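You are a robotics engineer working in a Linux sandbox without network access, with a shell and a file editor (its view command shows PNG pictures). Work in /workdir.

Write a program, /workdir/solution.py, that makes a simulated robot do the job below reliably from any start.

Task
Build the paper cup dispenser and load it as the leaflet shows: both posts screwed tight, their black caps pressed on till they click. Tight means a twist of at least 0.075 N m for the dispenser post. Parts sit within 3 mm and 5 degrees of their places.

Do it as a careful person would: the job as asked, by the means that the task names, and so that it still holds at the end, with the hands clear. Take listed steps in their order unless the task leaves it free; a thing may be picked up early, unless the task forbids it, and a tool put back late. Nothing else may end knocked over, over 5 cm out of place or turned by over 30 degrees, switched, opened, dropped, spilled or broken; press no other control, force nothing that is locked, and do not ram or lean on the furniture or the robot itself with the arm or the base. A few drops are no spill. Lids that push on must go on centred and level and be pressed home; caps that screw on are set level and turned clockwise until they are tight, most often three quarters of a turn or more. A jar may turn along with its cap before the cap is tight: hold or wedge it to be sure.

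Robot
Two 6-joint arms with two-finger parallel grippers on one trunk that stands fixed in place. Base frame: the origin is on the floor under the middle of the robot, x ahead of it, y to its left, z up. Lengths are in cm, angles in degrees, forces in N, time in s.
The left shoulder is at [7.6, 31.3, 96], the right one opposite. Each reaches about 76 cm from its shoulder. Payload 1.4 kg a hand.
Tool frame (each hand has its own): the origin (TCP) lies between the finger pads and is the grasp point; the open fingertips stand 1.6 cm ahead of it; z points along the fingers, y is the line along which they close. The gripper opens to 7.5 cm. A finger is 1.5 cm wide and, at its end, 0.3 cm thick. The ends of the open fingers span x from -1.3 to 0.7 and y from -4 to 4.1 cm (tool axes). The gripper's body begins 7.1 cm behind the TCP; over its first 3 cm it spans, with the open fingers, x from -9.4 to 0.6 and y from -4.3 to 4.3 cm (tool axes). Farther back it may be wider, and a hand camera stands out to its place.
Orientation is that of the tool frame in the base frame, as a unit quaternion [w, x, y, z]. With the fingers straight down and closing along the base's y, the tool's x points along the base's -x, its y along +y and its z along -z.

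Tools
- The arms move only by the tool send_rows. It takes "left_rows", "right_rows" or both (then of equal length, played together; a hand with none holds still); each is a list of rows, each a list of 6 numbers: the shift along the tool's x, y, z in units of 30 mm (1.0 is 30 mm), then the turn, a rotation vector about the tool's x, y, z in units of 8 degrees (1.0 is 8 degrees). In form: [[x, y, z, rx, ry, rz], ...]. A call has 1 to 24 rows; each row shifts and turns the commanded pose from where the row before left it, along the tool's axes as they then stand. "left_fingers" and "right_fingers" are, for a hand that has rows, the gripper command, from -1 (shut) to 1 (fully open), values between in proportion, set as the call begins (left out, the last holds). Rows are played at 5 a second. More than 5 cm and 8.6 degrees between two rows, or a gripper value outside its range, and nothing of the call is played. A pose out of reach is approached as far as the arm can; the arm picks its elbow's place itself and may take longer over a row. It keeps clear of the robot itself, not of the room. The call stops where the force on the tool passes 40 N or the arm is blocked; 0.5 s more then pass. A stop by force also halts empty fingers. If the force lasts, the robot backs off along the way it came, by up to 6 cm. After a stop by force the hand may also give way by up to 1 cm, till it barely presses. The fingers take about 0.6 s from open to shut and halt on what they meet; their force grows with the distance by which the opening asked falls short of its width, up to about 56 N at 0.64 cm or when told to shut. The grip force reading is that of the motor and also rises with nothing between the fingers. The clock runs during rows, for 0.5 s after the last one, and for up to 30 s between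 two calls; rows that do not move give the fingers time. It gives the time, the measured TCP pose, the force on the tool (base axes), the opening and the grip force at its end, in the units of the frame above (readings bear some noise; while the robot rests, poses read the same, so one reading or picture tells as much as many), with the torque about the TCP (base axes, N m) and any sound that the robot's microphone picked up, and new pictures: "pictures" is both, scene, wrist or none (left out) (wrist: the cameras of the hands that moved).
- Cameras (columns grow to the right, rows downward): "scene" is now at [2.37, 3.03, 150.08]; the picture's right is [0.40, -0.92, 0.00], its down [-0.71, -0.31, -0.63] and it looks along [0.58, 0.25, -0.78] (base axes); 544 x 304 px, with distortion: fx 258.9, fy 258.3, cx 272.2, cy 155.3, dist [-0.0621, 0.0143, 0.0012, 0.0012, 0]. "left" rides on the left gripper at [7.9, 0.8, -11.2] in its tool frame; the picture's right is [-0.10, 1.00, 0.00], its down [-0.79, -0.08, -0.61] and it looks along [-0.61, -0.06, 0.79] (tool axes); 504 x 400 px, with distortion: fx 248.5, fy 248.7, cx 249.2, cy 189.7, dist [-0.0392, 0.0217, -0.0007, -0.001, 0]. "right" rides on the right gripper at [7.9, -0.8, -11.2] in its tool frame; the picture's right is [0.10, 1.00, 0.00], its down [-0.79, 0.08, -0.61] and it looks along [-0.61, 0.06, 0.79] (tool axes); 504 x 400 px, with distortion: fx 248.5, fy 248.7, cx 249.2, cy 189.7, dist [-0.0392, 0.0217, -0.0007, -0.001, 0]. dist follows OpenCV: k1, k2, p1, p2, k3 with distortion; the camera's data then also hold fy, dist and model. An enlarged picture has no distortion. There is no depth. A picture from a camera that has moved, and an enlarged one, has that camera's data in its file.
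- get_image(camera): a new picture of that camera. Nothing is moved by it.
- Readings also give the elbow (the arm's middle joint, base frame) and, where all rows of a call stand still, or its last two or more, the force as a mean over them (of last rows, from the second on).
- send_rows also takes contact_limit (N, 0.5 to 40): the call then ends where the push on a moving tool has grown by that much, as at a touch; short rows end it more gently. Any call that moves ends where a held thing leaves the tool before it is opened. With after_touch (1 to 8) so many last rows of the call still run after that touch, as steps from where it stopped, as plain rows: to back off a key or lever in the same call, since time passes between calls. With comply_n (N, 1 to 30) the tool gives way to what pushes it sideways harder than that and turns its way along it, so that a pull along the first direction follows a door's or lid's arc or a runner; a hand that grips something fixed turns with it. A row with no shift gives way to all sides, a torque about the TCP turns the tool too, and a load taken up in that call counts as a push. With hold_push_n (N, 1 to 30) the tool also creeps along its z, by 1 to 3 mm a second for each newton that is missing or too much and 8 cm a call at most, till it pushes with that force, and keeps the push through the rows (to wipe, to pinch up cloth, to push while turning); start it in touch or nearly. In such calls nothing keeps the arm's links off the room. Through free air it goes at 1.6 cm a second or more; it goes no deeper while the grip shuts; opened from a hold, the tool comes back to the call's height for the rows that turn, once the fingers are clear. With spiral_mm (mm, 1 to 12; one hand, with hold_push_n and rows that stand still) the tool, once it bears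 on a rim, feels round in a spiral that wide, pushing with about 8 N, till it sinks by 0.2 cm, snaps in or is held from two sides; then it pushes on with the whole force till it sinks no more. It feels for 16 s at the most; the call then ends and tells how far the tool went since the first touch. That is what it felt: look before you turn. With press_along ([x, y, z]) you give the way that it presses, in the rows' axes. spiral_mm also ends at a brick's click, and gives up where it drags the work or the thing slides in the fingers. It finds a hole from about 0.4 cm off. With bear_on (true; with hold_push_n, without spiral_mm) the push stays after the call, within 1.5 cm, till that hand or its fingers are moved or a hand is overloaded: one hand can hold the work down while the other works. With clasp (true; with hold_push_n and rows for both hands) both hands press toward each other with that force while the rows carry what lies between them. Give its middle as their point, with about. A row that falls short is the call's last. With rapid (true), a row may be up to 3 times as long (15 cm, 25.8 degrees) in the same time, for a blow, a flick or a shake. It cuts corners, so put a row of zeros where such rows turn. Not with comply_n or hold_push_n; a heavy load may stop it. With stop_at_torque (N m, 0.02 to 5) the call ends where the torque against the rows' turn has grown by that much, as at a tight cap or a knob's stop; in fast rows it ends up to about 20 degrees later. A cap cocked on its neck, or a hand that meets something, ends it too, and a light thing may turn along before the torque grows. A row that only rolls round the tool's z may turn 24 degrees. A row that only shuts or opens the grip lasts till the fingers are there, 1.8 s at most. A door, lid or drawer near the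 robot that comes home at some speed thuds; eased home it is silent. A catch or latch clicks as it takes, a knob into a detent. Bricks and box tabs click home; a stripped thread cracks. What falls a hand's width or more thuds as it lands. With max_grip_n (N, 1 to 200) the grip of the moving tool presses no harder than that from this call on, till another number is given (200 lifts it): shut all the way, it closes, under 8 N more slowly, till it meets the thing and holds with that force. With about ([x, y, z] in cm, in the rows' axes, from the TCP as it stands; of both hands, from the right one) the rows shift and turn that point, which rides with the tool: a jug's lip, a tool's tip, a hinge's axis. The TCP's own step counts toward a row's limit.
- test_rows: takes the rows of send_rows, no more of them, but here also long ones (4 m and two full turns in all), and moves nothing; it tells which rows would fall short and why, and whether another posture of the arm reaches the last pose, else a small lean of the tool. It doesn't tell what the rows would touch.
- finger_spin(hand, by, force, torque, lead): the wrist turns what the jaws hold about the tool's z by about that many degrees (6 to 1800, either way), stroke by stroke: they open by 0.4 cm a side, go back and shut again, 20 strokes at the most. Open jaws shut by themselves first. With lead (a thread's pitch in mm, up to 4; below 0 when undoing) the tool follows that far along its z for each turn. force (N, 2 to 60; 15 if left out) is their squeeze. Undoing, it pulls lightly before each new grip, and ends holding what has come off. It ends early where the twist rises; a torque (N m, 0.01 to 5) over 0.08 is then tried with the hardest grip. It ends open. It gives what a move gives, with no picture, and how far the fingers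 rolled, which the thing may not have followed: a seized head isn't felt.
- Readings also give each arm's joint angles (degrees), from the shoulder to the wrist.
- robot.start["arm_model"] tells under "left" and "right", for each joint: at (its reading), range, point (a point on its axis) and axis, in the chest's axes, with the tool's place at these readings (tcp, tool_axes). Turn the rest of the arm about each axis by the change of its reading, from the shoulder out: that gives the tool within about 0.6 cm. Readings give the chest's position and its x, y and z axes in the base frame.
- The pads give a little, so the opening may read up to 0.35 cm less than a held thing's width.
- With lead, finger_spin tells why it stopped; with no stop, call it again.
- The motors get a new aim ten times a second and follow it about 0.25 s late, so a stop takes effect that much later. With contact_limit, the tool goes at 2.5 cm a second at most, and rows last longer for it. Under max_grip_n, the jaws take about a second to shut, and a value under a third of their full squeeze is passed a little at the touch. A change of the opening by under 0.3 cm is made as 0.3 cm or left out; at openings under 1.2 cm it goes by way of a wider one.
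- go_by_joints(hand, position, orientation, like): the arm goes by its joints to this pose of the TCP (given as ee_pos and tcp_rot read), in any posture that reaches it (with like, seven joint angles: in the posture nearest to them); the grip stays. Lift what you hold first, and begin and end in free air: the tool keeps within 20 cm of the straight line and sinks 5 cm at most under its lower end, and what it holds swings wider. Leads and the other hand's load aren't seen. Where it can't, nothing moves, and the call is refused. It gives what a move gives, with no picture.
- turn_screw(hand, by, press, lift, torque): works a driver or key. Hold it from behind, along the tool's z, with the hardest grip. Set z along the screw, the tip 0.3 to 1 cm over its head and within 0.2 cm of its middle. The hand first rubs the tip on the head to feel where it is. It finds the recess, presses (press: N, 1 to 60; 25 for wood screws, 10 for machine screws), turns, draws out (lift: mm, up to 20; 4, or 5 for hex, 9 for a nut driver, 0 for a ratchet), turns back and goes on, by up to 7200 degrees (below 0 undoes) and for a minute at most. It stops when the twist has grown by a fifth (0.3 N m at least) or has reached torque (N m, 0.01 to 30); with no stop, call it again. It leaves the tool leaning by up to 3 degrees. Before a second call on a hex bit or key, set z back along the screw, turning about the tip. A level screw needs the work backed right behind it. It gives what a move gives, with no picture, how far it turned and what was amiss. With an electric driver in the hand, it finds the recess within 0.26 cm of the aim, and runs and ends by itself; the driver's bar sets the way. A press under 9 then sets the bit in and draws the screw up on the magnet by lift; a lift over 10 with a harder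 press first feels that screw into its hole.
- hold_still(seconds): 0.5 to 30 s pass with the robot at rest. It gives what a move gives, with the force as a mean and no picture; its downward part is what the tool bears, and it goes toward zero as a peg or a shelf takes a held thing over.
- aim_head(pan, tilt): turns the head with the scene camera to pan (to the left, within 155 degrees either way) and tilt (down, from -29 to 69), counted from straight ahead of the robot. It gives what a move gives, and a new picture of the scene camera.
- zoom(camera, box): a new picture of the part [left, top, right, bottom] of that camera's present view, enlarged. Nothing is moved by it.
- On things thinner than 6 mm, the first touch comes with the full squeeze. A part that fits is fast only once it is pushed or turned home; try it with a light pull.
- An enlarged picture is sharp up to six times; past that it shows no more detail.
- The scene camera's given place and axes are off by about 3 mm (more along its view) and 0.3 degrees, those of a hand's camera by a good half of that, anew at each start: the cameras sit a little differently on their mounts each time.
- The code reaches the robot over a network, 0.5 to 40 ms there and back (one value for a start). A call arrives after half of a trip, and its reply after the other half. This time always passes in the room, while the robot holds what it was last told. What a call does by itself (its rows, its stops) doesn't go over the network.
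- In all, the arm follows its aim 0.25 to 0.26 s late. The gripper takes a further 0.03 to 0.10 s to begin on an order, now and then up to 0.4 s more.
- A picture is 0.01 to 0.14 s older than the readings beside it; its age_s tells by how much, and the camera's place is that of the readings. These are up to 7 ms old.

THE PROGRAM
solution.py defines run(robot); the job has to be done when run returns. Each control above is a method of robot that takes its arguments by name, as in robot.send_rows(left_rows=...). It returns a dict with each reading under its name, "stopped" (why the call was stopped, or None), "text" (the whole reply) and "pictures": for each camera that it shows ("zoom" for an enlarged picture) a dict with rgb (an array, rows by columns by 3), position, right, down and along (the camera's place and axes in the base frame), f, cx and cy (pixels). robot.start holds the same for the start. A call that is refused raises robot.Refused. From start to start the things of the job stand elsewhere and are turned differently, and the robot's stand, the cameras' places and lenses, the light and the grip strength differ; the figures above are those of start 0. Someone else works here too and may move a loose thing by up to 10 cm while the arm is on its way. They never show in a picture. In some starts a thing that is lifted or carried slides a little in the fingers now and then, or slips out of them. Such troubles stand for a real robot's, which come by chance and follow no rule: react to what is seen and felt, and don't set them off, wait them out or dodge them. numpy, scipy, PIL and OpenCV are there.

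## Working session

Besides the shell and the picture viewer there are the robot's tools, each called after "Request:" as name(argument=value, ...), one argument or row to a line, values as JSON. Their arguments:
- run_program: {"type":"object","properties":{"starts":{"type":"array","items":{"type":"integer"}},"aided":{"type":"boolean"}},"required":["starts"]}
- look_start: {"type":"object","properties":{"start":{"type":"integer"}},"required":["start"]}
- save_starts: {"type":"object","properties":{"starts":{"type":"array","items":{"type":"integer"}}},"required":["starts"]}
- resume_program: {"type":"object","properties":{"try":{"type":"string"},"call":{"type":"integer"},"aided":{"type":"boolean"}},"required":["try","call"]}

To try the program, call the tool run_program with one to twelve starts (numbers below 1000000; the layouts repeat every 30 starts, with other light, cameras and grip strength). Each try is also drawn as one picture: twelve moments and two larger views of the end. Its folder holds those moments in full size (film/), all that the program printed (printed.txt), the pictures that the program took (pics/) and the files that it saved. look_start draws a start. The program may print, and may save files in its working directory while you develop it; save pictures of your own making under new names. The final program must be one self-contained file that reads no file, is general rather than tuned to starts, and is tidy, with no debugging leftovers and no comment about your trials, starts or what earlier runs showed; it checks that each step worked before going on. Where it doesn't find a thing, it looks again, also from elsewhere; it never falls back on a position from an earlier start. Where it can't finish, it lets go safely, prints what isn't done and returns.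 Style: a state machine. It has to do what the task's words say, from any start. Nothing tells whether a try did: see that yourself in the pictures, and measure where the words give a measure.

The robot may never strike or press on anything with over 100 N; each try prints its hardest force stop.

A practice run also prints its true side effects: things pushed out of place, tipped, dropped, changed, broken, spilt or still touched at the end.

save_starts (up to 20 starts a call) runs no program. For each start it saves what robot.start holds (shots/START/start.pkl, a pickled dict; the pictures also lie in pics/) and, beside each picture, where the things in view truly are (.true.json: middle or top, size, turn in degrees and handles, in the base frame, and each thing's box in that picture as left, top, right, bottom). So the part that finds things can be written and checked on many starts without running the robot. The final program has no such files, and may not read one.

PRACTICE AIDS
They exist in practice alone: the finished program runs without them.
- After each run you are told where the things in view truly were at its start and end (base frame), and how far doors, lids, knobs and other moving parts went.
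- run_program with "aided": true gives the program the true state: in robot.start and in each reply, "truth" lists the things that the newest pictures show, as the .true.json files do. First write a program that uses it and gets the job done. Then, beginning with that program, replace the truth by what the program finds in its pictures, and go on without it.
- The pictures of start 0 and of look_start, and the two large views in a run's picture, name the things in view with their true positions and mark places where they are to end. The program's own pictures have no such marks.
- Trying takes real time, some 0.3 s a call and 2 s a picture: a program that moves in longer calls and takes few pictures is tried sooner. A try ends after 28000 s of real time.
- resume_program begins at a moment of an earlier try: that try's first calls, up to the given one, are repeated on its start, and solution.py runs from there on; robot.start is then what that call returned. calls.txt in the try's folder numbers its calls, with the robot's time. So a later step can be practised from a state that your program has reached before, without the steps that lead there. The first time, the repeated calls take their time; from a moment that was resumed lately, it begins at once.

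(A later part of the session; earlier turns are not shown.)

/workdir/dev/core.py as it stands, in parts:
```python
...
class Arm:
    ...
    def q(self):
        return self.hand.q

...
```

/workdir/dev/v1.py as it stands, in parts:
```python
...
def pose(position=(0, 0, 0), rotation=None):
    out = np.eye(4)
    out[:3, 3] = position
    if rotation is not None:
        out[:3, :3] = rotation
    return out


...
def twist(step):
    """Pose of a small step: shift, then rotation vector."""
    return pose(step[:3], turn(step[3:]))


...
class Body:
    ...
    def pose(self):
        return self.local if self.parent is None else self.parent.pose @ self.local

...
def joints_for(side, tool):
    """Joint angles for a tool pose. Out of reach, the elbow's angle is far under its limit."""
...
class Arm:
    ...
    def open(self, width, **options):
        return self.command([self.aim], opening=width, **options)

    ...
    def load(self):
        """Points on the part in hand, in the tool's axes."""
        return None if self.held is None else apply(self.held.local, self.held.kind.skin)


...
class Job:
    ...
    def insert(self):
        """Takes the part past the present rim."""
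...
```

```bash
cd /workdir; cat dev/plantest.py; cat dev/t.sh; cat dev/posts.py; cat dev/devjob.py; cat dev/rp.py
```

```text
import sys; sys.path.insert(0,'/workdir/dev')
from lab import *
LAY=pickle.load(open('/workdir/dev/layouts.pkl','rb'))
class Fake:
    def aim_head(s,**k): return s.start
def setup(s):
    f=Fake(); f.start=pickle.load(open(f'/workdir/shots/{s}/start.pkl','rb')); job=Job(f); B=bodies(LAY[s]); bench=job.bench
    if sum(b.kind is POST for b in B)<2: p=[b for b in B if b.kind is POST][0]; B.append(Part(POST,shifted(p.pose,(0,-64,0))))
    if sum(b.kind is BOARD for b in B)<2: p=[b for b in B if b.kind is BOARD][0]; B.append(Part(BOARD,shifted(p.pose,(0,-50,0))))
    for b in B:
        p=[p for p in bench.of(b.kind) if not p.located][0]; T=b.pose
        if b.kind is FOOT and T[1,0]<0: T=T@pose(rotation=turn_z(180))
        if lean(T)>3 and b.kind.round:
            Rm=T[:3,:3]
            if (Rm[0,2]>0)==(b.kind is CAP) or 5<lean(T)<80 and Rm[0,2]<0: T=pose(b.middle,turn_z(180)@Rm)@pose((0,0,-b.kind.height/2))
        bench.place(p,T,None,np.zeros((6,6)))
    bench.front=min(b.corners()[:,0].min() for b in B if b.kind is BOARD)-12
    for a in job.arms.values():
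        T=mirrored(a,*LOOKOUTS[0]); a.body.shape,a.space=a.shape_at(T),a.space_at(T)
    bench.examine=lambda p:None
    return job
if __name__=='__main__':
  for s in (map(int,sys.argv[1:]) if sys.argv[1:] else range(30)):
    job=setup(s); out=[]; t0=time.time()
    for st in STEPS:
        try:
            while 1:
                nxt=job.look_ahead(); nxt==job.choose and job.choose(); t=job.plan; th=angle_between(t.grasp.tool[:3,2],-UP)*np.sign(t.grasp.tool[0,2])
                out.append('%s:%s%.1f/%d%s'%(job.part.name[:3],t.arm.side[0],t.cost,th,'' if job.plan.direct else '>>(%d,%d,%d)'%(*t.place[:2,3],lean(t.place))))
                if job.plan.direct: break
                job.part.put(raised(t.place,-0.05))
        except Setback as e: out.append('**'+str(e)); job.part=[p for p in job.bench.of(st.kind) if p not in job.fitted][0]
        job.mount(st.kind.fitting.seat); job.fitted.append(job.part)
    print(s,job.foot.position[:2].round(),' '.join(out),'%.0fs'%(time.time()-t0),flush=True)
#!/bin/bash
# usage: t.sh run first last
awk -v a=$2 -v b=$3 '{n=substr($1,2)+0; if(n>=a&&n<=b)print}' /workdir/runs/$1*/trace.txt | sed -e 's/  */ /g; s/\[ /[/g; s/ \]/]/g; s/true-est/T/; s/ yaw 0.0//; s/hand out of reach, approached as far as the arm can/OOR/' | cut -c1-${4:-190}
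import pickle,glob,sys,numpy as np
for d in sorted(sum([glob.glob('/workdir/runs/%s*'%a) for a in sys.argv[1:]],[])):
    L=pickle.load(open(d+'/log.pkl','rb'))['log']; cur=None; rows={}
    for i,e in enumerate(L):
        a=e['args']; r=e['reply']
        if 'stop_at_torque' in a and r.get('truth'):
            side='left' if 'left_rows' in a else 'right'; p=np.array(r[side+'_ee_pos'])
            def yaw(r):
                ts=[x for x in r['truth'] if 'dispenser post' in x['name']]; f=[x for x in r['truth'] if 'foot' in x['name']]
                t=min(ts,key=lambda x:np.hypot(*(x['centre'][:2]-p[:2]))); return t['yaw']-f[0]['yaw'],t['centre'][1]>f[0]['centre'][1]
            try: y0,k=yaw(L[i-1]['reply']); y1,_=yaw(r)
            except Exception: continue
            rows.setdefault(k,[]).append((y0,y1,bool(r['stopped']),r[side+'_torque'][2],len(a[side+'_rows'])))
    for k,R in rows.items():
        tot=0; out=[]; last=R[0][0]
        for y0,y1,st,T,n in R:
            tot+=(last-y1+20)%360-20; last=y1
            if tot>1290 or st: out.append('%d%s(%.2f)'%(tot,'S' if st else '',T))
        print(d.split('_')[-1],'L' if k else 'R',' '.join(out))
import sys; sys.path.insert(0,'/workdir/dev')
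from lab import *
import lab,traceback
JOB=[None]; OUT=[None]
def now(): j=JOB[0]; return j.base+len(j.link.robot.log)
def say(*a,loud=False):
    j=JOB[0]; line=' '.join(map(str,('[%d %.0fs]'%(now(),j.link.robot.last.get('time_s',0)),*a)))
    OUT[0].write(line+'\n'); OUT[0].flush()
    if loud: print(line[:200],flush=True)
def truth(part):
    R=JOB[0].link.robot
    if not R.truth: return ''
    ts=[t for t in R.truth if [v for a,v in KEY.items() if a in t['name']][-1:]==[part.kind]]
    if not ts: return 'unseen'
    mid=part.middle if part.kind is not FOOT else part.position
    t=min(ts,key=lambda t:norm(t['centre']-mid)); return 'true-est %s tilt %s z0 %.1f'%(t['centre']-mid,t['tilt'],t['foot_top_z'][0]-TABLE)
def where(j):
    p=j.part
    if p is None or p.parent is None: return []
    return ['off',j.offset(),'lean %.1f yaw %.1f'%(lean(p.pose),0 if p.kind.round else wrap(azimuth((inverse(j.foot.pose)@p.pose)[:3,0]),180))]
def shoot(pictures,things,tag=''):
    j=JOB[0]
    for k,p in enumerate(pictures): cv2.imwrite('shot%04d_%d_%s%s.jpg'%(now(),k,j.state,tag),draw(p,things)[...,::-1],[1,90])
    j.link.robot.log[-1]['fit']=[(p.camera.pose.copy(),[(t.name,t.pose.copy()) for t in things],{s:(a.pose.copy(),a.opening) for s,a in j.arms.items()}) for p in pictures]
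def wrap_(cls,name):
    def deco(g):
        f=getattr(cls,name); setattr(cls,name,lambda *a,**k:g(f,*a,**k))
    return deco
def install():
    @wrap_(Bench,'correct')
    def _(f,b,pictures,expected=()):
        j=JOB[0]; p=j.part if j.part and j.part.located else b.foot; before=p.pose.copy(); foot=b.foot.pose.copy()
        try: fit=f(b,pictures,expected)
        except Setback: shoot(pictures,b.things,'_bad'); raise
        say('  look',[q.camera.name[0]+'%.0f'%(q.f/255) for q in pictures],'all %.2f'%fit.match()[0],p.name,'%.2f/%d'%fit.match(p),'moved',p.position-before[:3,3],'%.1f'%gap(before,p.pose)[1],*where(j),truth(p),*(['FOOT',b.foot.position-foot[:3,3]] if gap(foot,b.foot.pose)[0]>0.05 else []))
        shoot(pictures,b.things); return fit
    @wrap_(Bench,'best_of')
    def _(f,b,pictures,part,starts,spread):
        r=f(b,pictures,part,starts,spread); say('  best_of',part.name,'%.2f'%r,'from first %.2f %.1f'%gap(starts[0],part.pose),truth(part))
        if r<SEEN: shoot(pictures,b.besides(part)+[part],'_low')
        return r
    @wrap_(Search,'find')
    def _(f,s,kind):
        r=f(s,kind); say('  find',kind.name,'%.2f'%r.score,*([r.part.middle,'lean %.0f'%lean(r.part.pose),truth(r.part)] if r.part else [])); return r
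    @wrap_(Bench,'check')
    def _(f,b):
        ts=b.things; r=f(b); say('  check',*['%s %.2f%s'%(t.name,t.score,'' if t.located else ' LOST') for t in ts if t.parent is None and t.kind is not LEAFLET],loud=any(not t.located for t in ts)); return r
    for n in('settle','feed','wiggle','press'):
        @wrap_(Arm,n)
        def _(f,arm,*a,n=n,**k):
            r=f(arm,*a,**k); say('  ',n,r if not isinstance(r,dict) else a[1],*where(JOB[0]),'miss %s'%arm.miss(a[0],a[1] if len(a)>1 else (0,0,0)) if n in('settle','feed') else '','lag',arm.aim-arm.q-arm.bias); return r
    @wrap_(Arm,'command')
    def _(f,arm,*a,**k):
        r=f(arm,*a,**k); x=[l for l in extra(r) if 'stops so far' not in l]
        if x: say('   !',x,loud='torque' not in str(x) and 'snap' not in str(x))
        return r
class P(pickle.Pickler):
    def reducer_override(s,o):
        if isinstance(o,Kind): return getkind,(o.name,)
        if isinstance(o,Step): return getstep,(STEPS.index(o),)
        if isinstance(o,Rim): return getrim,[(k.name,i) for k in KINDS if k.fitting for i,r in enumerate(k.fitting.rims) if r is o][0]
        if isinstance(o,(Lathe,Slab)) and id(o) in SOLIDS: return getsolid,SOLIDS[id(o)]
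        return NotImplemented
SOLIDS={id(s):(k.name,i) for k in KINDS for i,s in enumerate(k.shape)}
def getkind(n): return [k for k in KINDS if k.name==n][0]
def getsolid(n,i): return getkind(n).shape[i]
def getstep(i): return STEPS[i]
def getrim(n,i): return getkind(n).fitting.rims[i]
def drive(robot,resume=None,until=None,hook=None):
    R=Rec(robot); OUT[0]=open('trace.txt','w')
    if resume:
        job=pickle.load(open(sorted(glob.glob('/workdir/runs/%s*/ck_%04d_*.pkl'%resume))[0],'rb')); job.link.robot=R; job.base=resume[1]; state=getattr(job,job.state)
        for t in job.bench.parts: t.shape=t.kind.shape
    else: job=Job(R); job.base=0; state=job.start
    JOB[0]=job; install()
    try:
        if hook: state=hook(job) or state
        while state:
            job.state=state.__name__; n=now(); job.link.robot=None
            if job.state not in('choose','look_ahead') and not glob.glob('ck_%04d_*'%n): P(open('ck_%04d_%s.pkl'%(n,job.state),'wb')).dump(job)
            job.link.robot=R
            if until and until(job): break
            g=job.plan and job.plan.grasp
            say(job.state.upper(),*([job.part.name,job.arm.side,'w %.1f'%g.width,'at',g.tool[:3,3],'tilt %.0f cost %.1f'%(angle_between(g.tool[:3,2],-UP)*np.sign(g.tool[0,2]),job.plan.cost),'' if job.plan.direct else 'RELAY'] if job.state in('pick','carry') else ['opening',job.arm.opening] if job.state=='lift' else ['turned %.0f'%job.turned] if job.state=='release' else []))
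            try: state=state()
            except (Setback,robot.Refused) as e: say('SETBACK in',job.state,job.step.kind.name,e); print('[%d] %s:'%(now(),job.state),end=' '); state=job.after(e)
        say('END fitted',len(job.fitted),loud=True)
    except Exception: traceback.print_exc(file=sys.stdout)
    finally: R.save()
"""offline replay of a logged run from a checkpoint"""
from devjob import *
import __main__,devjob
class Replay:
    class Refused(Exception): pass
    def __init__(s,run,n):
        s.dir=glob.glob('/workdir/runs/%s*'%run)[0]; s.L=pickle.load(open(s.dir+'/log.pkl','rb'))['log']; s.n=n; s.truth=None
        fs=sorted(glob.glob(s.dir+'/pics/*_zoom.png'),key=lambda f:int(f.split('/')[-1].split('_')[0])); ns=[k+1 for k,e in enumerate(s.L) if e['name']=='zoom']; assert len(fs)==len(ns),(len(fs),len(ns)); s.files=dict(zip(ns,fs))
    def reply(s,n):
        e=s.L[n-1]; r=dict(e['reply']); s.truth=r.get('truth') or s.truth
        r['pictures']={c:{**p,'rgb':cv2.imread(s.files[n])[...,::-1].copy()} for c,p in r['pictures'].items()}
        return r
    def __getattr__(s,name):
        def f(**k):
            s.n+=1; e=s.L[s.n-1]; assert e['name']==name and e['args'].get('camera')==k.get('camera'),(s.n,e['name'],name); return s.reply(s.n)
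        return f
def cks(run,state): return [int(f.split('/ck_')[1][:4]) for f in sorted(glob.glob('/workdir/runs/%s*/ck_*_%s.pkl'%(run,state)))]
_L={}
class OldTransfer:
    def __new__(c,*a): return Transfer(*a) if len(a)==7 else Transfer(a[0],None,*a[1:])
class U(pickle.Unpickler):
    def find_class(s,m,n): return OldTransfer if n=='Transfer' else super().find_class(m,n)
def ck(run,n):
    j=U(open(sorted(glob.glob('/workdir/runs/%s*/ck_%04d_*.pkl'%(run,n)))[0],'rb')).load()
    if run not in _L: _L.clear(); _L[run]=Replay(run,n)
    j.link.robot=_L[run]; j.link.robot.n=n
    for t in j.bench.parts: t.shape=t.kind.shape
    for a in j.arms.values():
        if not hasattr(a,'space'): a.space=a.space_at(a.pose); a.fell_short=False
    if not hasattr(j.planner,'random'): j.planner.random,j.planner.unrest=np.random.default_rng(0),0
    if not hasattr(j.planner,'regrets'): j.planner.regrets=[]
    if not hasattr(j.bench,'phantoms'): j.bench.phantoms=[]
    JOB[0]=j; return j
def true_axis(part):
    R=JOB[0].link.robot; ts=[t for t in R.truth if [v for a,v in KEY.items() if a in t['name']][-1:]==[part.kind]]
    if not ts: return None
    t=min(ts,key=lambda t:norm(t['centre']-part.middle)); return np.array(t['centre']),t['tilt']
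```

```bash
cd /workdir; dev/t.sh 031_start308 186 250 200 | cut -c1-220
```

```text
[191 312s] feed False off [0.14 -0.25 2.32] lean 0.6 miss [-0.19 -0.22 -0.52] lag [0.13 1.2 -0.19 1.49 -0.12 0.26]
[192 317s] wiggle 0.8 off [0.01 0.27 1.7] lean 1.7 lag [0.2 0.38 0.23 0.72 -0.13 -0.03]
[192 317s] feed True off [0.01 0.27 1.7] lean 1.7 miss [0.25 0.09 0.1] lag [0.2 0.38 0.23 0.72 -0.13 -0.03]
[192 317s] feed True off [0.01 0.27 1.7] lean 1.7 miss [0.25 0.09 0.1] lag [0.2 0.38 0.23 0.72 -0.13 -0.03]
[194 317s] look ['r4', 'l5'] all 0.65 post 0.73/199 moved [0.26 0.11 0.] 1.5 off [0.02 -0.01 1.7] lean 0.2 T [1.03 -0.26 -0.08] tilt 0 z0 1.6
[194 317s] SCREW
[196 326s] ! ['stopped in row 12 (right hand): the torque grew by the amount asked; the commanded pose is now the measured one']
[198 331s] settle True off [0. 0. 1.5] lean 0.3 miss [0.13 0.01 0.13] lag [-0.14 0.62 -1.02 0.13 -0.3 0.13]
[199 335s] ! ['stopped in row 12 (right hand): the torque grew by the amount asked; the commanded pose is now the measured one']
[202 340s] settle False off [0. 0. 1.5] lean 0.3 miss [0.33 0.13 0.21] lag [-0.1 0.74 -1.59 -0.55 -0.42 -0.31]
[206 351s] settle False off [0. 0. 1.5] lean 0.3 miss [0.41 0.2 0.26] lag [0.19 -1.96 2.15 -2.85 0.1 -0.06]
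[207 354s] ! ['stopped in row 7 (right hand): the torque grew by the amount asked; the commanded pose is now the measured one']
[210 357s] settle False off [0. 0. 1.5] lean 0.3 miss [0.01 0.08 0.07] lag [-0.13 -1.95 2.67 -2.19 0.14 0.3]
[214 369s] settle False off [0. 0. 1.5] lean 0.3 miss [-0.34 0.44 0.36] lag [0.26 -1.97 1.4 0.2 0.96 -0.5]
[218 382s] settle False off [0. 0. 1.5] lean 0.3 miss [0.18 0.93 0.43] lag [0.69 -1.05 -0.82 -1.53 0.89 0.29]
[219 384s] ! ['stopped in row 7 (right hand): the torque grew by the amount asked; the commanded pose is now the measured one']
[222 387s] settle False off [0. 0. 1.5] lean 0.3 miss [0.02 0.21 0.] lag [0.19 -0.45 1.74 -1.81 0.47 0.3]
[226 398s] settle False off [0. 0. 1.5] lean 0.3 miss [2.22 0.42 -0.14] lag [0.19 -0.37 0.04 -4.05 0.3 -0.46]
[230 411s] settle False off [0. 0. 1.5] lean 0.3 miss [2.83 -0.95 -0.25] lag [-1.46 -0.78 1.41 -5.11 -2.06 0.58]
[234 422s] settle False off [0. 0. 1.5] lean 0.3 miss [0.04 0.32 0.29] lag [0.22 -1.5 1.13 -1.1 0.34 -0.3]
[238 433s] settle False off [0. 0. 1.5] lean 0.3 miss [-0.62 1.15 0.65] lag [1.45 -2.63 1.2 -0.02 1.91 -0.3]
[242 445s] settle False off [0. 0. 1.5] lean 0.3 miss [-0.21 -0.59 -0.31] lag [-0.22 -1.65 1.68 -0.42 0.18 -0.15]
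[243 451s] ! ['stopped in row 17 (right hand): the torque grew by the amount asked; the commanded pose is now the measured one']
[243 451s] SETBACK in screw post the post is not in the fingers
[243 451s] RECOVER
[244 452s] REVIEW
```

```bash
cd /workdir; cat > dev/scr.py <<'E'
import pickle,glob,sys,numpy as np
np.set_printoptions(precision=1,suppress=True,linewidth=200)
d=glob.glob('/workdir/runs/%s*'%sys.argv[1])[0]; L=pickle.load(open(d+'/log.pkl','rb'))['log']
for n in range(int(sys.argv[2]),int(sys.argv[3])+1):
    e=L[n-1]; a=e['args']; r=e['reply']
    if e['name']!='send_rows': continue
    side='left' if 'left_rows' in a else 'right'; p=np.array(r[side+'_ee_pos']); q=np.array(r[side+'_joint angles'])[[0,1,3,4,5,6]]
    T=r.get('truth') or []
    ts=[x for x in T if 'dispenser post' in x['name']]; f=[x for x in T if 'foot' in x['name']]
    s=''
    if ts and f:
        t=min(ts,key=lambda x:np.hypot(*(x['centre'][:2]-p[:2]))); s='foot %s %.0f post %.0f z%.2f'%(np.array(f[0]['centre'][:2]),f[0]['yaw'],t['yaw'],t['centre'][2])
    print(n,len(a[side+'_rows']),'T' if 'stop_at_torque' in a else ' ','S' if r['stopped'] else ' ',p,q,'w%.1f'%r[side+'_gripper_width'],np.array(r[side+'_wrist_force']),s)
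E
python dev/scr.py 031_start308 190 243
```

```text
190 2     [54.4 -1.7 88.3] [29.4 48.7 60.7 38.2 87.7  3.7] w1.1 [-4.6 -3.6  1.2] foot [52.8  2. ] -69 post -61 z84.60
191 2     [54.4 -1.6 88.3] [29.5 48.7 60.7 38.2 87.8  3.7] w1.1 [-3.6 -2.5  1. ] foot [52.8  2. ] -69 post -61 z84.60
192 23     [54.2 -1.8 87.7] [29.4 49.5 60.3 39.  87.8  3.4] w1.1 [6.8 3.3 2.8] foot [52.8  2. ] -69 post -61 z83.90
195 19     [ 28.9  45.1 100.9] [-45.5  -9.  108.1  69.7  55.7 -79.5] w7.5 [ 1.3 -1.8 -1.2] foot [52.8  2. ] -69 post -120 z83.50
196 13 T S [54.4 -1.5 87.5] [ 32.2  55.1  49.3  51.4 106.8  47.8] w1.1 [1.9 2.6 1.6] foot [52.8  2. ] -69 post -105 z83.90
197 16     [55.5 -1.5 89.2] [ 26.2  59.9  37.   60.   65.3 -54. ] w2.8 [-9.5 -4.9  2.7] foot [52.8  2. ] -69 post -102 z83.90
198 2     [54.2 -2.2 87.1] [ 26.2  61.6  37.4  62.5  65.4 -54.3] w2.8 [-9.4 -2.8  1. ] foot [52.8  2. ] -69 post -102 z83.90
199 20 T S [53.8 -1.9 87.2] [29.3 49.4 61.2 39.  86.5  0.9] w1.1 [-1.6 -1.6 -0.7] foot [52.8  1.9] -70 post -157 z83.90
200 10     [55.4 -1.8 89.1] [ 26.3  60.7  35.4  61.5  66.1 -54.7] w2.8 [-9.4 -4.4  1.4] foot [52.8  1.9] -69 post -157 z83.90
201 2     [54.  -2.3 87.1] [ 26.2  61.5  37.5  63.1  65.5 -54.4] w2.8 [-9.8 -4.3  0.1] foot [52.8  1.9] -69 post -157 z83.90
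202 2     [54.  -2.4 87. ] [ 26.1  61.8  36.9  63.5  65.5 -54.4] w2.8 [-9.5 -4.6  0.7] foot [52.8  1.9] -69 post -157 z83.90
203 20 T   [54.7 -0.7 88.2] [ 33.5  60.7  36.8  62.3 111.7  67. ] w1.1 [-8.2 -5.9  4.5] foot [52.8  1.9] -69 post 86 z83.90
204 18     [54.9 -2.1 88.2] [ 26.2  59.6  39.1  60.2  66.  -54. ] w2.8 [-9.3 -4.   1.9] foot [52.8  1.9] -69 post 97 z83.90
205 2     [54.2 -2.4 86.9] [ 26.1  61.9  37.1  63.1  65.6 -54.6] w2.8 [-4.9 -0.9  3.3] foot [52.8  1.9] -69 post 97 z83.90
206 2     [54.  -2.4 87. ] [ 26.1  62.2  36.4  64.1  65.4 -54.5] w2.8 [8.  3.4 5.9] foot [52.8  1.9] -69 post 97 z83.90
207 20 T S [53.9 -2.6 87. ] [ 26.7  54.7  51.2  50.5  71.2 -35.8] w1.1 [-4.1 -3.1 -1.6] foot [52.8  1.8] -70 post 78 z83.90
208 5     [54.6 -1.9 88.4] [ 26.3  60.4  37.1  61.9  65.6 -54.1] w2.8 [-7.7 -2.8  1.1] foot [52.8  1.8] -70 post 79 z83.80
209 2     [54.1 -2.4 87. ] [ 26.1  62.5  35.6  64.1  65.5 -54.3] w2.8 [-2.3 -0.4  2.2] foot [52.8  1.8] -70 post 79 z83.80
210 2     [54.4 -2.3 87.2] [ 26.   63.2  33.9  64.8  65.5 -54.3] w2.8 [-7.3 -3.7 -1.3] foot [52.8  1.8] -70 post 79 z83.80
211 20 T   [56.4 -0.1 89.9] [ 33.2  62.2  31.2  62.6 112.5  67.7] w1.1 [-6.3 -5.1  5.6] foot [53.5  1.7] -64 post -42 z84.00
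212 18     [56. -2. 89.] [ 25.9  61.2  34.7  60.8  66.8 -54.2] w2.8 [-8.8 -4.7  2.3] foot [53.5  1.7] -64 post -41 z83.80
213 2     [55.  -2.5 86.8] [ 26.   63.2  34.9  63.   66.7 -54.7] w2.8 [8.6 1.5 5. ] foot [53.5  1.7] -64 post -41 z83.80
214 2     [54.7 -2.6 86.9] [ 26.   62.7  35.3  63.5  66.8 -54.6] w2.9 [8.9 1.2 0.3] foot [53.5  1.6] -65 post -42 z83.80
215 20 T   [54.9 -0.5 88.3] [ 33.3  62.1  33.8  64.3 111.3  67.8] w1.1 [-5.4 -6.   3.6] foot [53.2  1.3] -69 post -160 z83.80
216 18     [55.2 -2.8 88.6] [ 25.7  60.7  36.   62.7  66.9 -54. ] w2.9 [-6.2 -6.6  3.7] foot [53.2  1.3] -69 post -114 z83.80
217 2     [54.1 -3.1 86.6] [ 25.8  61.7  37.9  63.4  66.8 -54. ] w2.8 [ 7.9 -1.6  8.4] foot [53.2  1.3] -69 post -114 z83.80
218 2     [54.1 -3.  86.8] [ 25.9  62.1  36.7  64.1  66.7 -54.5] w2.8 [-6.1 -8.4  0.9] foot [53.2  1.3] -69 post -112 z83.80
219 21 T S [54.6 -3.2 86.9] [ 25.6  60.   40.7  60.1  67.8 -51.6] w1.1 [-0.9 -0.8 -2.3] foot [53.1  1.1] -70 post -114 z83.80
220 3     [54.1 -2.4 87.2] [ 26.2  61.5  37.2  63.1  65.9 -54.1] w2.8 [-2.4 -6.5  2.1] foot [53.1  1.1] -70 post -114 z83.80
221 2     [54.1 -2.2 87.2] [ 26.4  62.3  35.5  64.1  65.9 -54.4] w2.8 [ 1.  -4.6  4.3] foot [53.1  1.1] -70 post -114 z83.80
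222 2     [54.2 -2.1 87.2] [ 26.4  62.6  34.9  64.4  66.  -54.4] w2.8 [ 6.  -2.1  5.4] foot [53.1  1.1] -70 post -114 z83.80
223 21 T   [55.8 -1.1 88.9] [ 33.3  61.2  35.1  62.1 114.3  67. ] w1.1 [-4.2 -9.   3.6] foot [53.2  1.1] -69 post 123 z83.80
224 18     [57.1 -3.1 88.6] [ 25.2  61.   36.2  58.6  69.1 -54.1] w2.8 [-6.1 -9.2  2.2] foot [54.6  1.1] -57 post -151 z84.20
225 2     [55.7 -3.3 86.6] [ 25.5  61.5  38.5  59.7  68.7 -54.1] w2.9 [12.9 -3.6  4.5] foot [54.6  1.1] -57 post -151 z84.20
226 2     [52.  -2.3 87.3] [ 27.5  60.4  38.2  66.9  66.6 -54.1] w2.8 [-4.3 -8.6  0.9] foot [51.9  1.4] -77 post -144 z84.60
227 21 T   [51.4 -1.4 87.8] [ 34.1  61.3  34.9  71.6 109.7  67.3] w1.0 [ -6.4 -10.9   5.5] foot [50.2  1.9] -92 post 100 z83.90
228 18     [50.7 -0.4 88.9] [ 28.1  59.7  36.9  68.6  60.6 -54.1] w2.8 [-8.4 -5.4  7.4] foot [50.2  1.9] -92 post -164 z83.80
229 2     [50.8 -1.1 87.2] [ 27.5  62.3  35.5  69.6  60.9 -54.5] w2.7 [ 4.9  1.4 10.1] foot [50.2  1.9] -92 post -163 z83.80
230 2     [51.5 -1.2 87.4] [ 27.1  62.4  35.1  68.9  61.1 -54.7] w2.8 [-0.7  2.2 10.9] foot [50.2  1.9] -92 post -163 z83.80
231 21 T   [56.2 -1.7 89. ] [ 32.7  60.7  35.9  61.1 114.7  65.7] w0.9 [-3.4 -6.4  9.3] foot [52.7  1.2] -70 post 75 z83.70
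232 19     [55.1 -2.2 88.8] [ 25.9  60.4  36.5  61.9  65.8 -55. ] w2.8 [-8.9 -6.7  8.6] foot [52.7  1.2] -70 post 169 z83.90
233 2     [54.3 -2.5 86.9] [ 26.   62.6  35.7  64.   65.8 -54.7] w2.8 [-8.8 -6.8  8.3] foot [52.7  1.2] -70 post 169 z83.90
234 2     [54.3 -2.5 86.9] [ 26.   62.8  35.1  64.3  65.8 -54.6] w2.8 [ 5.5 -1.9  9.6] foot [52.7  1.2] -70 post 169 z83.90
235 20 T   [56.4 -0.6 88.1] [ 33.6  62.3  35.1  59.5 115.   66.3] w1.1 [-4.4 -6.1  7.2] foot [53.8  1.2] -60 post 49 z83.80
236 18     [56.2 -3.4 87.7] [ 24.9  60.9  37.7  59.7  67.7 -54.4] w2.9 [-1.7 -6.3  8.2] foot [53.9  1.2] -60 post 126 z83.80
237 2     [55.3 -3.6 86.2] [ 25.1  63.   36.4  62.2  67.6 -54.3] w2.9 [ 4.9 -6.2  7.7] foot [53.9  1.2] -60 post 126 z83.80
238 2     [54.9 -3.1 86.7] [ 25.8  62.7  35.9  63.1  67.7 -54.1] w2.9 [ 9.3 -6.5  4.8] foot [53.6  1.2] -62 post 126 z84.10
239 20 T   [55.5 -0.4 88.4] [ 33.9  62.4  33.7  62.6 114.1  67.2] w1.1 [-3.3 -8.6  6.4] foot [53.1  1. ] -66 post 12 z83.70
240 18     [57.1 -2.6 88. ] [ 25.4  61.5  36.6  57.6  68.4 -53.6] w2.9 [ 1.3 -8.1  7.9] foot [55.1  1.4] -49 post 91 z84.60
241 2     [55.7 -2.3 86.7] [ 25.9  62.7  36.5  59.9  67.2 -53.9] w2.9 [-5.4 -9.3  3.5] foot [55.   1.4] -49 post 91 z85.00
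242 2     [54.4 -1.3 87.7] [ 27.2  62.4  34.6  63.2  66.3 -54.3] w2.9 [-5.3 -7.8  2.1] foot [54.8  1.5] -50 post 84 z86.10
243 21 T S [51.5 -1.6 86. ] [32.5 51.8 57.9 47.5 98.7 28. ] w0.5 [2.3 0.6 2.1] foot [52.4  1.5] -66 post 0 z84.10
```

```bash
cd /workdir; cat > dev/scr2.py <<'E'
import pickle,glob,sys,numpy as np
np.set_printoptions(precision=1,suppress=True,linewidth=200)
for d in sorted(sum([glob.glob('/workdir/runs/%s*'%a) for a in sys.argv[1:]],[])):
    try: L=pickle.load(open(d+'/log.pkl','rb'))['log']
    except Exception: continue
    groups=[]; last=-99
    for i,e in enumerate(L):
        if 'stop_at_torque' in e['args']:
            if i-last>8: groups.append([])
            groups[-1].append(i); last=i
    for G in groups:
        if len(G)<4: continue
        side='left' if 'left_rows' in L[G[0]]['args'] else 'right'
        Q=lambda i:np.array(L[i]['reply'][side+'_joint angles'])[[0,1,3,4,5,6]]; Z=lambda i:L[i]['reply'][side+'_ee_pos'][2]
        z0=np.median([Z(i-1) for i in G[1:]])
        back=[i+1 for i in G[:-1]]; full=[i for i in G if not L[i]['reply']['stopped']]
        F=[[x for x in (L[i]['reply'].get('truth') or []) if 'foot' in x['name']] for i in range(G[0],G[-1]+1)]; F=[f[0] for f in F if f]
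        print(d.split('/')[-1][:3],d.split('start')[-1],side[0],'n',len(G),'stops',len(G)-len(full),'calls',G[-1]-G[0],'| first',np.median([Q(i-1) for i in G[1:]],0)[1:4],'dz %.1f..%.1f'%(min(Z(i)-z0 for i in back),max(Z(i)-z0 for i in back)),'| last',np.median([Q(i) for i in full],0)[1:4],'dz %.1f..%.1f'%(min(Z(i)-z0 for i in full),max(Z(i)-z0 for i in full)),'| foot %.1f %.0f'%(np.ptp([f['centre'][:2] for f in F],axis=0).max(),np.ptp(np.unwrap([f['yaw'] for f in F],period=180))))
E
python dev/scr2.py 027 028 029 031
```

```text
027 180 l n 15 stops 3 calls 29 | first [39.8 79.5 40.8] dz -0.2..0.3 | last [39.7 80.  40.2] dz -0.2..0.3 | foot 0.0 0
027 180 r n 24 stops 2 calls 49 | first [65.3 38.2 33.2] dz -0.2..1.0 | last [68.  33.  37.6] dz -0.7..0.5 | foot 0.0 0
027 182 l n 19 stops 2 calls 37 | first [37.3 81.2 43.5] dz -0.2..0.2 | last [40.9 74.9 51. ] dz -0.5..-0.3 | foot 0.0 0
027 182 r n 26 stops 2 calls 54 | first [65.2 35.  47.8] dz -0.3..1.0 | last [63.2 39.5 44.3] dz -1.4..-0.3 | foot 0.0 1
027 183 l n 15 stops 3 calls 30 | first [55.2 49.2 65.8] dz -0.1..0.7 | last [52.5 54.4 59.8] dz -0.1..0.3 | foot 0.0 0
027 183 r n 15 stops 2 calls 28 | first [50.7 57.6 59.5] dz -0.1..0.3 | last [49.  60.8 57.3] dz -0.1..0.3 | foot 0.1 0
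027 184 l n 15 stops 3 calls 30 | first [43.  71.  52.2] dz -0.3..0.4 | last [43.6 70.3 53.5] dz -0.1..0.1 | foot 0.0 0
027 184 r n 16 stops 4 calls 33 | first [63.1 33.8 66.6] dz -0.5..0.3 | last [62.1 35.5 65.8] dz -0.5..0.5 | foot 0.0 0
027 185 l n 15 stops 3 calls 30 | first [36.5 81.9 49.4] dz -0.2..0.4 | last [38.3 79.  52.9] dz -0.4..-0.3 | foot 0.1 1
027 185 r n 15 stops 3 calls 30 | first [41.  74.2 51.2] dz -0.1..0.4 | last [39.5 76.9 49. ] dz 0.1..0.3 | foot 0.0 0
027 191 l n 16 stops 4 calls 31 | first [35.2 84.9 49.9] dz -0.2..0.2 | last [35.5 84.3 50.8] dz -0.1..0.0 | foot 0.2 1
027 191 r n 18 stops 2 calls 38 | first [61.8 38.1 59.2] dz -0.1..0.6 | last [61.  40.  57.8] dz -0.7..0.1 | foot 0.0 0
027 195 l n 15 stops 2 calls 29 | first [43.5 72.  46.8] dz -0.1..0.3 | last [42.7 73.7 44.1] dz 0.6..0.8 | foot 0.1 0
027 195 r n 15 stops 3 calls 32 | first [55.7 49.2 58.8] dz -0.2..0.6 | last [54.  52.3 56.5] dz 0.1..0.4 | foot 0.0 0
028 212 l n 19 stops 2 calls 38 | first [37.3 76.2 49.5] dz -0.2..0.4 | last [42.1 67.8 58. ] dz -0.5..-0.2 | foot 0.1 0
028 212 r n 21 stops 4 calls 42 | first [66.3 32.8 49. ] dz -0.4..0.8 | last [62.4 41.2 42.7] dz -1.1..-0.2 | foot 0.1 1
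028 213 l n 15 stops 3 calls 29 | first [54.3 50.9 64.2] dz -0.2..0.2 | last [52.7 54.5 59.8] dz 0.0..0.3 | foot 0.1 0
028 213 r n 15 stops 3 calls 30 | first [49.2 59.7 58.1] dz -0.1..1.0 | last [49.5 59.4 59. ] dz -0.3..0.3 | foot 0.1 0
028 216 l n 15 stops 3 calls 28 | first [ 21.  107.1  38.5] dz -0.1..0.2 | last [ 23.9 102.5  44.5] dz -0.1..0.1 | foot 0.1 1
028 216 r n 15 stops 3 calls 30 | first [50.7 57.  61. ] dz -0.1..0.4 | last [49.3 59.6 59.4] dz -0.1..0.1 | foot 0.0 0
028 219 l n 15 stops 3 calls 29 | first [39.7 77.  55.3] dz -0.2..0.4 | last [38.4 79.5 51.1] dz -0.2..-0.0 | foot 0.0 0
028 219 r n 23 stops 10 calls 67 | first [63.5 33.2 66.9] dz -0.5..1.4 | last [61.7 36.7 64.4] dz -0.6..0.8 | foot 0.2 2
028 220 l n 15 stops 3 calls 31 | first [ 24.  101.1  38.2] dz -0.3..0.3 | last [25.4 99.  41.6] dz -0.2..-0.1 | foot 0.0 0
028 220 r n 15 stops 2 calls 29 | first [53.7 51.7 66.3] dz -0.0..0.5 | last [49.  60.4 57.4] dz 0.0..0.2 | foot 0.0 0
028 224 l n 15 stops 3 calls 28 | first [49.8 58.8 57.3] dz -0.1..0.3 | last [50.  59.  56.2] dz -0.3..0.1 | foot 0.0 0
028 224 r n 16 stops 2 calls 52 | first [62.4 37.4 57.6] dz -0.0..0.8 | last [60.5 40.2 55.6] dz -0.8..0.9 | foot 0.1 1
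028 225 l n 17 stops 3 calls 34 | first [43.8 63.4 57.3] dz -0.1..0.8 | last [41.1 68.2 50.6] dz 0.5..0.7 | foot 0.1 1
028 225 r n 15 stops 3 calls 29 | first [55.  50.9 57.2] dz -0.1..0.5 | last [53.  54.9 53.6] dz 0.1..0.5 | foot 0.0 0
028 239 l n 15 stops 3 calls 29 | first [36.6 81.8 47.8] dz -0.2..0.3 | last [37.8 80.  49.6] dz -0.2..-0.0 | foot 0.1 1
028 239 r n 19 stops 2 calls 38 | first [62.3 37.5 52.2] dz -0.1..0.6 | last [65.  32.7 56.8] dz -0.5..0.3 | foot 0.0 0
029 242 l n 15 stops 3 calls 31 | first [38.  81.  43.8] dz -0.2..0.6 | last [39.9 78.1 47.8] dz -0.6..-0.3 | foot 0.0 0
029 242 r n 20 stops 2 calls 44 | first [64.  37.3 45. ] dz -0.2..0.7 | last [64.  38.2 44.1] dz -1.2..-0.4 | foot 0.2 2
029 246 l n 15 stops 3 calls 28 | first [ 22.  104.8  41.6] dz -0.1..0.2 | last [ 24.2 101.2  46.3] dz -0.1..0.1 | foot 0.2 2
029 246 r n 17 stops 3 calls 34 | first [51.5 55.8 62.1] dz -0.2..0.4 | last [51.  56.8 61.8] dz -0.1..0.1 | foot 0.0 0
029 250 l n 15 stops 3 calls 29 | first [22.9 96.2 45.6] dz -0.2..0.2 | last [23.6 95.2 46.2] dz -0.2..-0.0 | foot 0.0 0
029 250 r n 15 stops 3 calls 30 | first [53.1 52.9 65.3] dz -0.2..0.4 | last [48.5 61.8 56.1] dz -0.1..0.2 | foot 0.0 0
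029 256 l n 15 stops 4 calls 29 | first [41.6 74.8 49.8] dz -0.1..0.3 | last [39.9 78.3 44.8] dz -0.7..-0.4 | foot 0.2 1
029 256 r n 19 stops 4 calls 42 | first [64.  31.9 65.5] dz -0.4..0.4 | last [62.3 35.8 63.6] dz -0.8..1.0 | foot 0.1 0
029 258 l n 15 stops 3 calls 30 | first [59.3 41.8 70.8] dz -0.1..0.8 | last [57.5 45.7 66.3] dz -0.7..-0.0 | foot 0.3 2
029 258 r n 15 stops 3 calls 29 | first [37.2 80.8 49.6] dz -0.2..0.2 | last [35.8 83.2 46.8] dz -0.1..0.1 | foot 0.1 1
029 259 l n 15 stops 3 calls 29 | first [52.8 52.2 60.6] dz -0.2..0.6 | last [51.5 55.3 56.6] dz -0.2..0.2 | foot 0.2 1
029 259 r n 17 stops 3 calls 42 | first [61.8 36.8 59.7] dz -0.4..1.0 | last [62.4 36.2 61.4] dz -0.6..0.9 | foot 0.1 1
029 263 l n 15 stops 3 calls 30 | first [29.4 93.5 40.8] dz -0.2..0.4 | last [30.4 91.8 42. ] dz -0.1..0.1 | foot 0.1 0
029 263 r n 15 stops 3 calls 29 | first [36.1 82.3 48. ] dz -0.2..0.2 | last [33.5 86.9 42.6] dz -0.3..-0.2 | foot 0.1 0
029 268 l n 15 stops 2 calls 32 | first [43.5 71.3 47.4] dz -0.1..0.5 | last [44.1 70.5 46.4] dz 0.0..0.3 | foot 0.1 1
029 268 r n 15 stops 2 calls 30 | first [57.  46.7 59.8] dz -0.1..0.8 | last [56.  48.7 58.3] dz -0.7..-0.4 | foot 0.0 0
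031 300 l n 16 stops 2 calls 32 | first [40.5 77.5 42.6] dz -0.2..0.5 | last [40.8 77.3 43. ] dz -0.1..0.1 | foot 0.0 0
031 300 r n 31 stops 2 calls 92 | first [68.7 30.8 39.7] dz -0.8..1.2 | last [64.8 39.  34. ] dz -1.1..1.3 | foot 0.0 1
031 304 l n 18 stops 2 calls 36 | first [42.1 72.4 50.7] dz -0.2..0.2 | last [45.1 67.2 56.1] dz -0.2..0.1 | foot 0.0 0
031 304 r n 19 stops 2 calls 41 | first [63.3 33.  67.4] dz -0.6..0.5 | last [62.8 33.8 67.1] dz -0.1..0.4 | foot 0.0 0
031 305 l n 15 stops 3 calls 28 | first [35.9 82.9 48.8] dz -0.1..0.1 | last [37.2 81.  51. ] dz -0.4..-0.2 | foot 0.2 1
031 305 r n 15 stops 3 calls 32 | first [40.5 75.2 49.7] dz -0.1..0.4 | last [39.8 76.6 49. ] dz -0.0..0.2 | foot 0.0 0
031 308 l n 15 stops 3 calls 30 | first [48.  61.3 55.5] dz -0.2..0.5 | last [46.2 65.1 51.1] dz -0.3..0.1 | foot 0.0 0
031 308 r n 13 stops 5 calls 47 | first [62.4 35.6 64.1] dz 0.2..2.1 | last [61.7 35.  62.5] dz 0.7..2.8 | foot 4.9 43
031 308 r n 8 stops 2 calls 23 | first [60.2 39.  62.7] dz 0.3..0.8 | last [58.  43.1 59. ] dz -0.4..0.9 | foot 0.1 1
031 311 l n 16 stops 4 calls 32 | first [34.9 85.3 49.1] dz -0.2..0.3 | last [35.8 83.7 51.3] dz -0.1..0.1 | foot 0.2 1
031 311 r n 16 stops 3 calls 31 | first [64.2 33.5 62.8] dz -0.3..0.6 | last [62.3 37.2 59.8] dz -0.8..0.3 | foot 0.1 1
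031 313 l n 15 stops 3 calls 30 | first [42.7 71.6 53.7] dz -0.2..0.5 | last [43.3 70.9 54.1] dz -0.2..-0.0 | foot 0.1 1
031 313 r n 16 stops 3 calls 31 | first [58.6 42.8 65.9] dz -0.1..0.4 | last [57.8 44.8 65.5] dz -0.5..-0.1 | foot 0.0 0
031 320 l n 15 stops 3 calls 29 | first [44.1 69.2 54.3] dz -0.2..0.3 | last [45.  67.9 55. ] dz -0.2..0.0 | foot 0.0 1
031 320 r n 18 stops 2 calls 37 | first [63.8 32.7 64.8] dz -0.1..0.7 | last [63.  34.7 65. ] dz -0.4..0.2 | foot 0.0 0
031 327 l n 15 stops 3 calls 29 | first [56.8 46.8 58.4] dz -0.2..0.5 | last [58.1 44.8 59.9] dz -0.6..-0.0 | foot 0.0 0
031 327 r n 15 stops 3 calls 29 | first [51.5 57.2 63.5] dz -0.2..1.0 | last [47.4 65.  54. ] dz -0.1..0.3 | foot 0.0 0
```

```bash
cd /workdir; cat > t.py <<'E'
import sys; sys.path.insert(0,'dev')
from lab import *
from scipy.spatial.transform import Rotation as Ro
np.set_printoptions(precision=1,suppress=True,linewidth=200)
d=glob.glob('/workdir/runs/%s*'%sys.argv[1])[0]; L=pickle.load(open(d+'/log.pkl','rb'))['log']
side='right'; C=None
def P(r): w=r[side+'_tcp_rot']; return pose(r[side+'_ee_pos'],Ro.from_quat([*w[1:],w[0]]).as_matrix())
t0=0
for n in range(int(sys.argv[2]),int(sys.argv[3])+1):
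    e=L[n-1]; a=e['args']; r=e['reply']
    if side+'_rows' not in a: continue
    if C is not None:
        qs=[]
        for row in a[side+'_rows']: C=C@twist(np.array(row)*(3,3,3,8,8,8)); qs.append(joints_for(side,C))
        M=P(r); print(n,len(qs),'dt %.1f'%(r['time_s']-L[n-2]['reply']['time_s']),'S' if r['stopped'] else ' ','cmd',qs[-1],'min elbow %.1f'%min(q[2] for q in qs),'cmd-meas',qs[-1]-joints_for(side,M),C[:3,3]-M[:3,3],[k for k in r if 'reach' in k or 'short' in k])
    if r['stopped']: C=P(r)
E
python t.py 031_start308 196 226; python - <<'E'
import pickle,glob
L=pickle.load(open(glob.glob('/workdir/runs/031_start308*')[0]+'/log.pkl','rb'))['log']
print(L[196]['reply']['text'][:1500])
E
```

```text
197 16 dt 3.7   cmd [26.1 62.6 36.  62.8 24.6 54.4] min elbow 36.0 cmd-meas [-0.1  2.5 -0.8  2.7 -0.1  0.3] [-1.  -0.6 -2.3] []
198 2 dt 1.0   cmd [26.1 63.6 36.4 64.7 23.9 54.4] min elbow 36.2 cmd-meas [-0.1  2.  -0.9  2.  -0.7  0. ] [-0.6 -0.6 -1.6] []
199 20 dt 4.0 S cmd [ 33.3  64.9  34.5  68.  -21.8 -67.8] min elbow 34.5 cmd-meas [  3.9  15.5 -26.7  29.  -25.2 -66.8] [-0.7 -0.1 -2.2] []
200 10 dt 2.6   cmd [26.1 62.6 36.  63.4 24.2 54.6] min elbow 36.0 cmd-meas [-0.2  1.6  1.4  1.3  0.2 -0.2] [-1.1 -0.7 -2.4] []
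201 2 dt 1.0   cmd [26.1 63.8 36.3 65.  24.2 53.8] min elbow 36.2 cmd-meas [-0.1  2.4 -1.3  2.  -0.3 -0.5] [-0.6 -0.5 -1.7] []
202 2 dt 1.0   cmd [26.1 63.8 36.3 64.2 23.7 53.8] min elbow 36.3 cmd-meas [-0.1  1.9 -0.5  0.7 -0.8 -0.5] [-0.3 -0.4 -1.6] []
203 20 dt 5.7   cmd [ 33.2  64.8  35.3  67.5 -21.9 -68. ] min elbow 35.3 cmd-meas [-0.2  4.1 -1.7  5.3 -0.3 -1. ] [-1.7 -1.4 -3.4] []
204 18 dt 4.2   cmd [26.  63.4 37.4 64.4 24.2 54.4] min elbow 35.3 cmd-meas [-0.1  3.8 -1.7  4.2  0.2  0.4] [-1.5 -0.8 -3. ] []
205 2 dt 0.9   cmd [26.  63.9 37.7 65.  24.4 54.4] min elbow 37.6 cmd-meas [-0.1  2.   0.6  1.9  0.  -0.2] [-1.2 -0.7 -2.3] []
206 2 dt 1.0   cmd [26.3 62.9 37.  64.8 24.4 54.4] min elbow 37.0 cmd-meas [ 0.2  0.8  0.6  0.8 -0.  -0.1] [-0.7 -0.2 -1.1] []
207 20 dt 2.6 S cmd [ 33.2  66.1  33.2  69.6 -21.4 -67.9] min elbow 33.2 cmd-meas [   6.5   11.4  -18.    19.1  -40.3 -103.6] [-1.2  0.5 -2.5] []
208 5 dt 1.7   cmd [26.2 62.5 35.7 63.2 24.5 54.7] min elbow 35.7 cmd-meas [-0.1  2.2 -1.8  1.6  0.1  0.5] [-0.2 -0.2 -1.3] []
209 2 dt 0.9   cmd [26.1 63.3 35.8 63.7 24.5 54.7] min elbow 35.8 cmd-meas [-0.1  0.7  0.3 -0.5  0.1  0.4] [ 0.  -0.  -0.8] []
210 2 dt 0.9   cmd [26.1 62.1 35.7 63.1 24.5 54.7] min elbow 35.7 cmd-meas [ 0.  -1.1  1.6 -1.6  0.   0.4] [0.2 0.1 0.3] []
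211 20 dt 5.2   cmd [ 33.3  64.1  33.9  66.3 -21.8 -67.5] min elbow 33.9 cmd-meas [0.1 2.1 2.1 4.1 0.5 0.1] [-2.4 -1.2 -3.7] []
212 18 dt 4.2   cmd [26.2 62.9 35.5 63.6 24.5 54.8] min elbow 33.9 cmd-meas [0.2 1.7 0.8 2.8 1.3 0.7] [-1.7 -0.2 -2.3] []
213 2 dt 0.9   cmd [26.7 62.8 38.1 65.  24.9 54.8] min elbow 37.4 cmd-meas [ 0.7 -0.5  3.5  1.9  1.6  0.1] [-2.3  0.1 -1.4] []
214 2 dt 1.1   cmd [27.  61.6 37.7 66.  25.3 54.1] min elbow 37.7 cmd-meas [ 0.9 -1.1  2.3  2.5  2.2 -0.5] [-2.4  0.5 -0.2] []
215 20 dt 7.1   cmd [ 33.9  63.8  36.3  67.9 -20.3 -67.7] min elbow 36.3 cmd-meas [0.6 1.7 2.4 3.7 1.  0.1] [-2.7 -0.8 -3.2] []
216 18 dt 4.2   cmd [26.7 62.8 37.8 65.2 25.7 54.7] min elbow 36.3 cmd-meas [1.  2.  1.9 2.4 2.6 0.7] [-2.6  0.6 -2.9] []
217 2 dt 0.9   cmd [27.5 63.5 38.2 65.6 26.2 54.7] min elbow 38.0 cmd-meas [1.7 1.8 0.4 2.  3.  0.7] [-2.4  1.5 -1.8] []
218 2 dt 0.9   cmd [28.  62.3 37.7 64.6 26.8 54.8] min elbow 37.7 cmd-meas [2.1 0.3 0.7 0.6 3.4 0.3] [-2.   2.3 -0.5] []
219 21 dt 1.9 S cmd [ 34.7  64.   37.4  67.3 -18.8 -67.7] min elbow 37.4 cmd-meas [   9.1    4.    -3.3    7.3  -41.  -119.3] [-3.3  2.8 -2.6] []
220 3 dt 1.1   cmd [27.7 62.8 37.  63.2 25.6 54.6] min elbow 37.0 cmd-meas [ 1.5  1.3 -0.2  0.1  1.5  0.5] [-1.1  1.6 -1. ] []
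221 2 dt 1.0   cmd [28.  62.8 37.  62.6 25.6 54.7] min elbow 37.0 cmd-meas [ 1.7  0.2  1.9 -1.9  1.5  0.2] [-1.   1.8 -0.9] []
222 2 dt 0.9   cmd [28.2 62.8 37.  62.2 25.6 54.7] min elbow 37.0 cmd-meas [ 1.8  0.2  2.  -2.1  1.6  0.3] [-1.   1.9 -0.9] []
223 21 dt 5.6   cmd [ 34.8  63.8  35.1  65.5 -20.6 -67.6] min elbow 35.1 cmd-meas [ 1.5  2.6  0.1  3.4  3.6 -0.6] [-2.8  1.2 -3.1] []
224 18 dt 4.1   cmd [27.6 62.8 36.7 62.7 25.7 54.6] min elbow 35.1 cmd-meas [2.4 1.8 0.6 4.  4.7 0.5] [-3.7  2.3 -2.2] []
225 2 dt 1.0   cmd [29.  62.4 39.2 65.1 27.1 54. ] min elbow 38.5 cmd-meas [ 3.4  0.8  0.8  5.3  5.9 -0.1] [-4.9  3.1 -1.2] []
226 2 dt 0.9   cmd [30.  61.1 38.5 66.8 28.4 53.7] min elbow 38.5 cmd-meas [ 2.5  0.8  0.2 -0.1  5.1 -0.4] [-2.2  3.1 -0.4] []
time_s: 329.9
left_ee_pos: [28.93, 45.05, 100.86]
left_tcp_rot: [0.304, 0.305, 0.901, -0.052]
left_wrist_force: [0.0, 0.3, -0.6]
left_torque: [0.0, 0.02, 0.0]
left_gripper_width: 7.5
left_grasp_force: 0.1
left_joint angles: [-45.5, -9.0, 0.0, 108.1, 69.7, 55.7, -79.5]
left_elbow: [4.5, 28.5, 122.11]
right_ee_pos: [55.45, -1.53, 89.16]
right_tcp_rot: [0.24, -0.65, 0.704, 0.156]
right_wrist_force: [-9.5, -4.9, 2.7]
right_torque: [-0.04, 0.03, -0.08]
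right_gripper_width: 2.8
right_grasp_force: 0.1
right_joint angles: [26.2, 59.9, 0.0, 37.0, 60.0, 65.3, -54.0]
right_elbow: [28.3, -19.01, 109.19]
right joints allow a turn about the tool's z of: [20.0, -60.0]
chest position: [-0.01, 0.0, 95.99]
chest axes: [[1.0, 0.0, 0.0], [0.0, 1.0, 0.0], [0.0, 0.0, 1.0]]
head pan, tilt: [0.1, 55.9]
```

```bash
cd /workdir; for r in 031_start304 028_start219 031_start311; do grep -n "SCREW\|RELEASE" runs/$r/trace.txt | head -4 | tr '\n' ' '; echo; done
```

```text
62:[90 98s] SCREW 82:[128 291s] RELEASE turned 2016 118:[185 335s] SCREW 139:[228 551s] RELEASE turned 2148 
62:[96 104s] SCREW 80:[127 256s] RELEASE turned 1592 118:[190 304s] SCREW 151:[259 510s] RELEASE turned 1784 
60:[93 102s] SCREW 80:[127 268s] RELEASE turned 1608 118:[199 324s] SCREW 137:[232 481s] RELEASE turned 1628 
```

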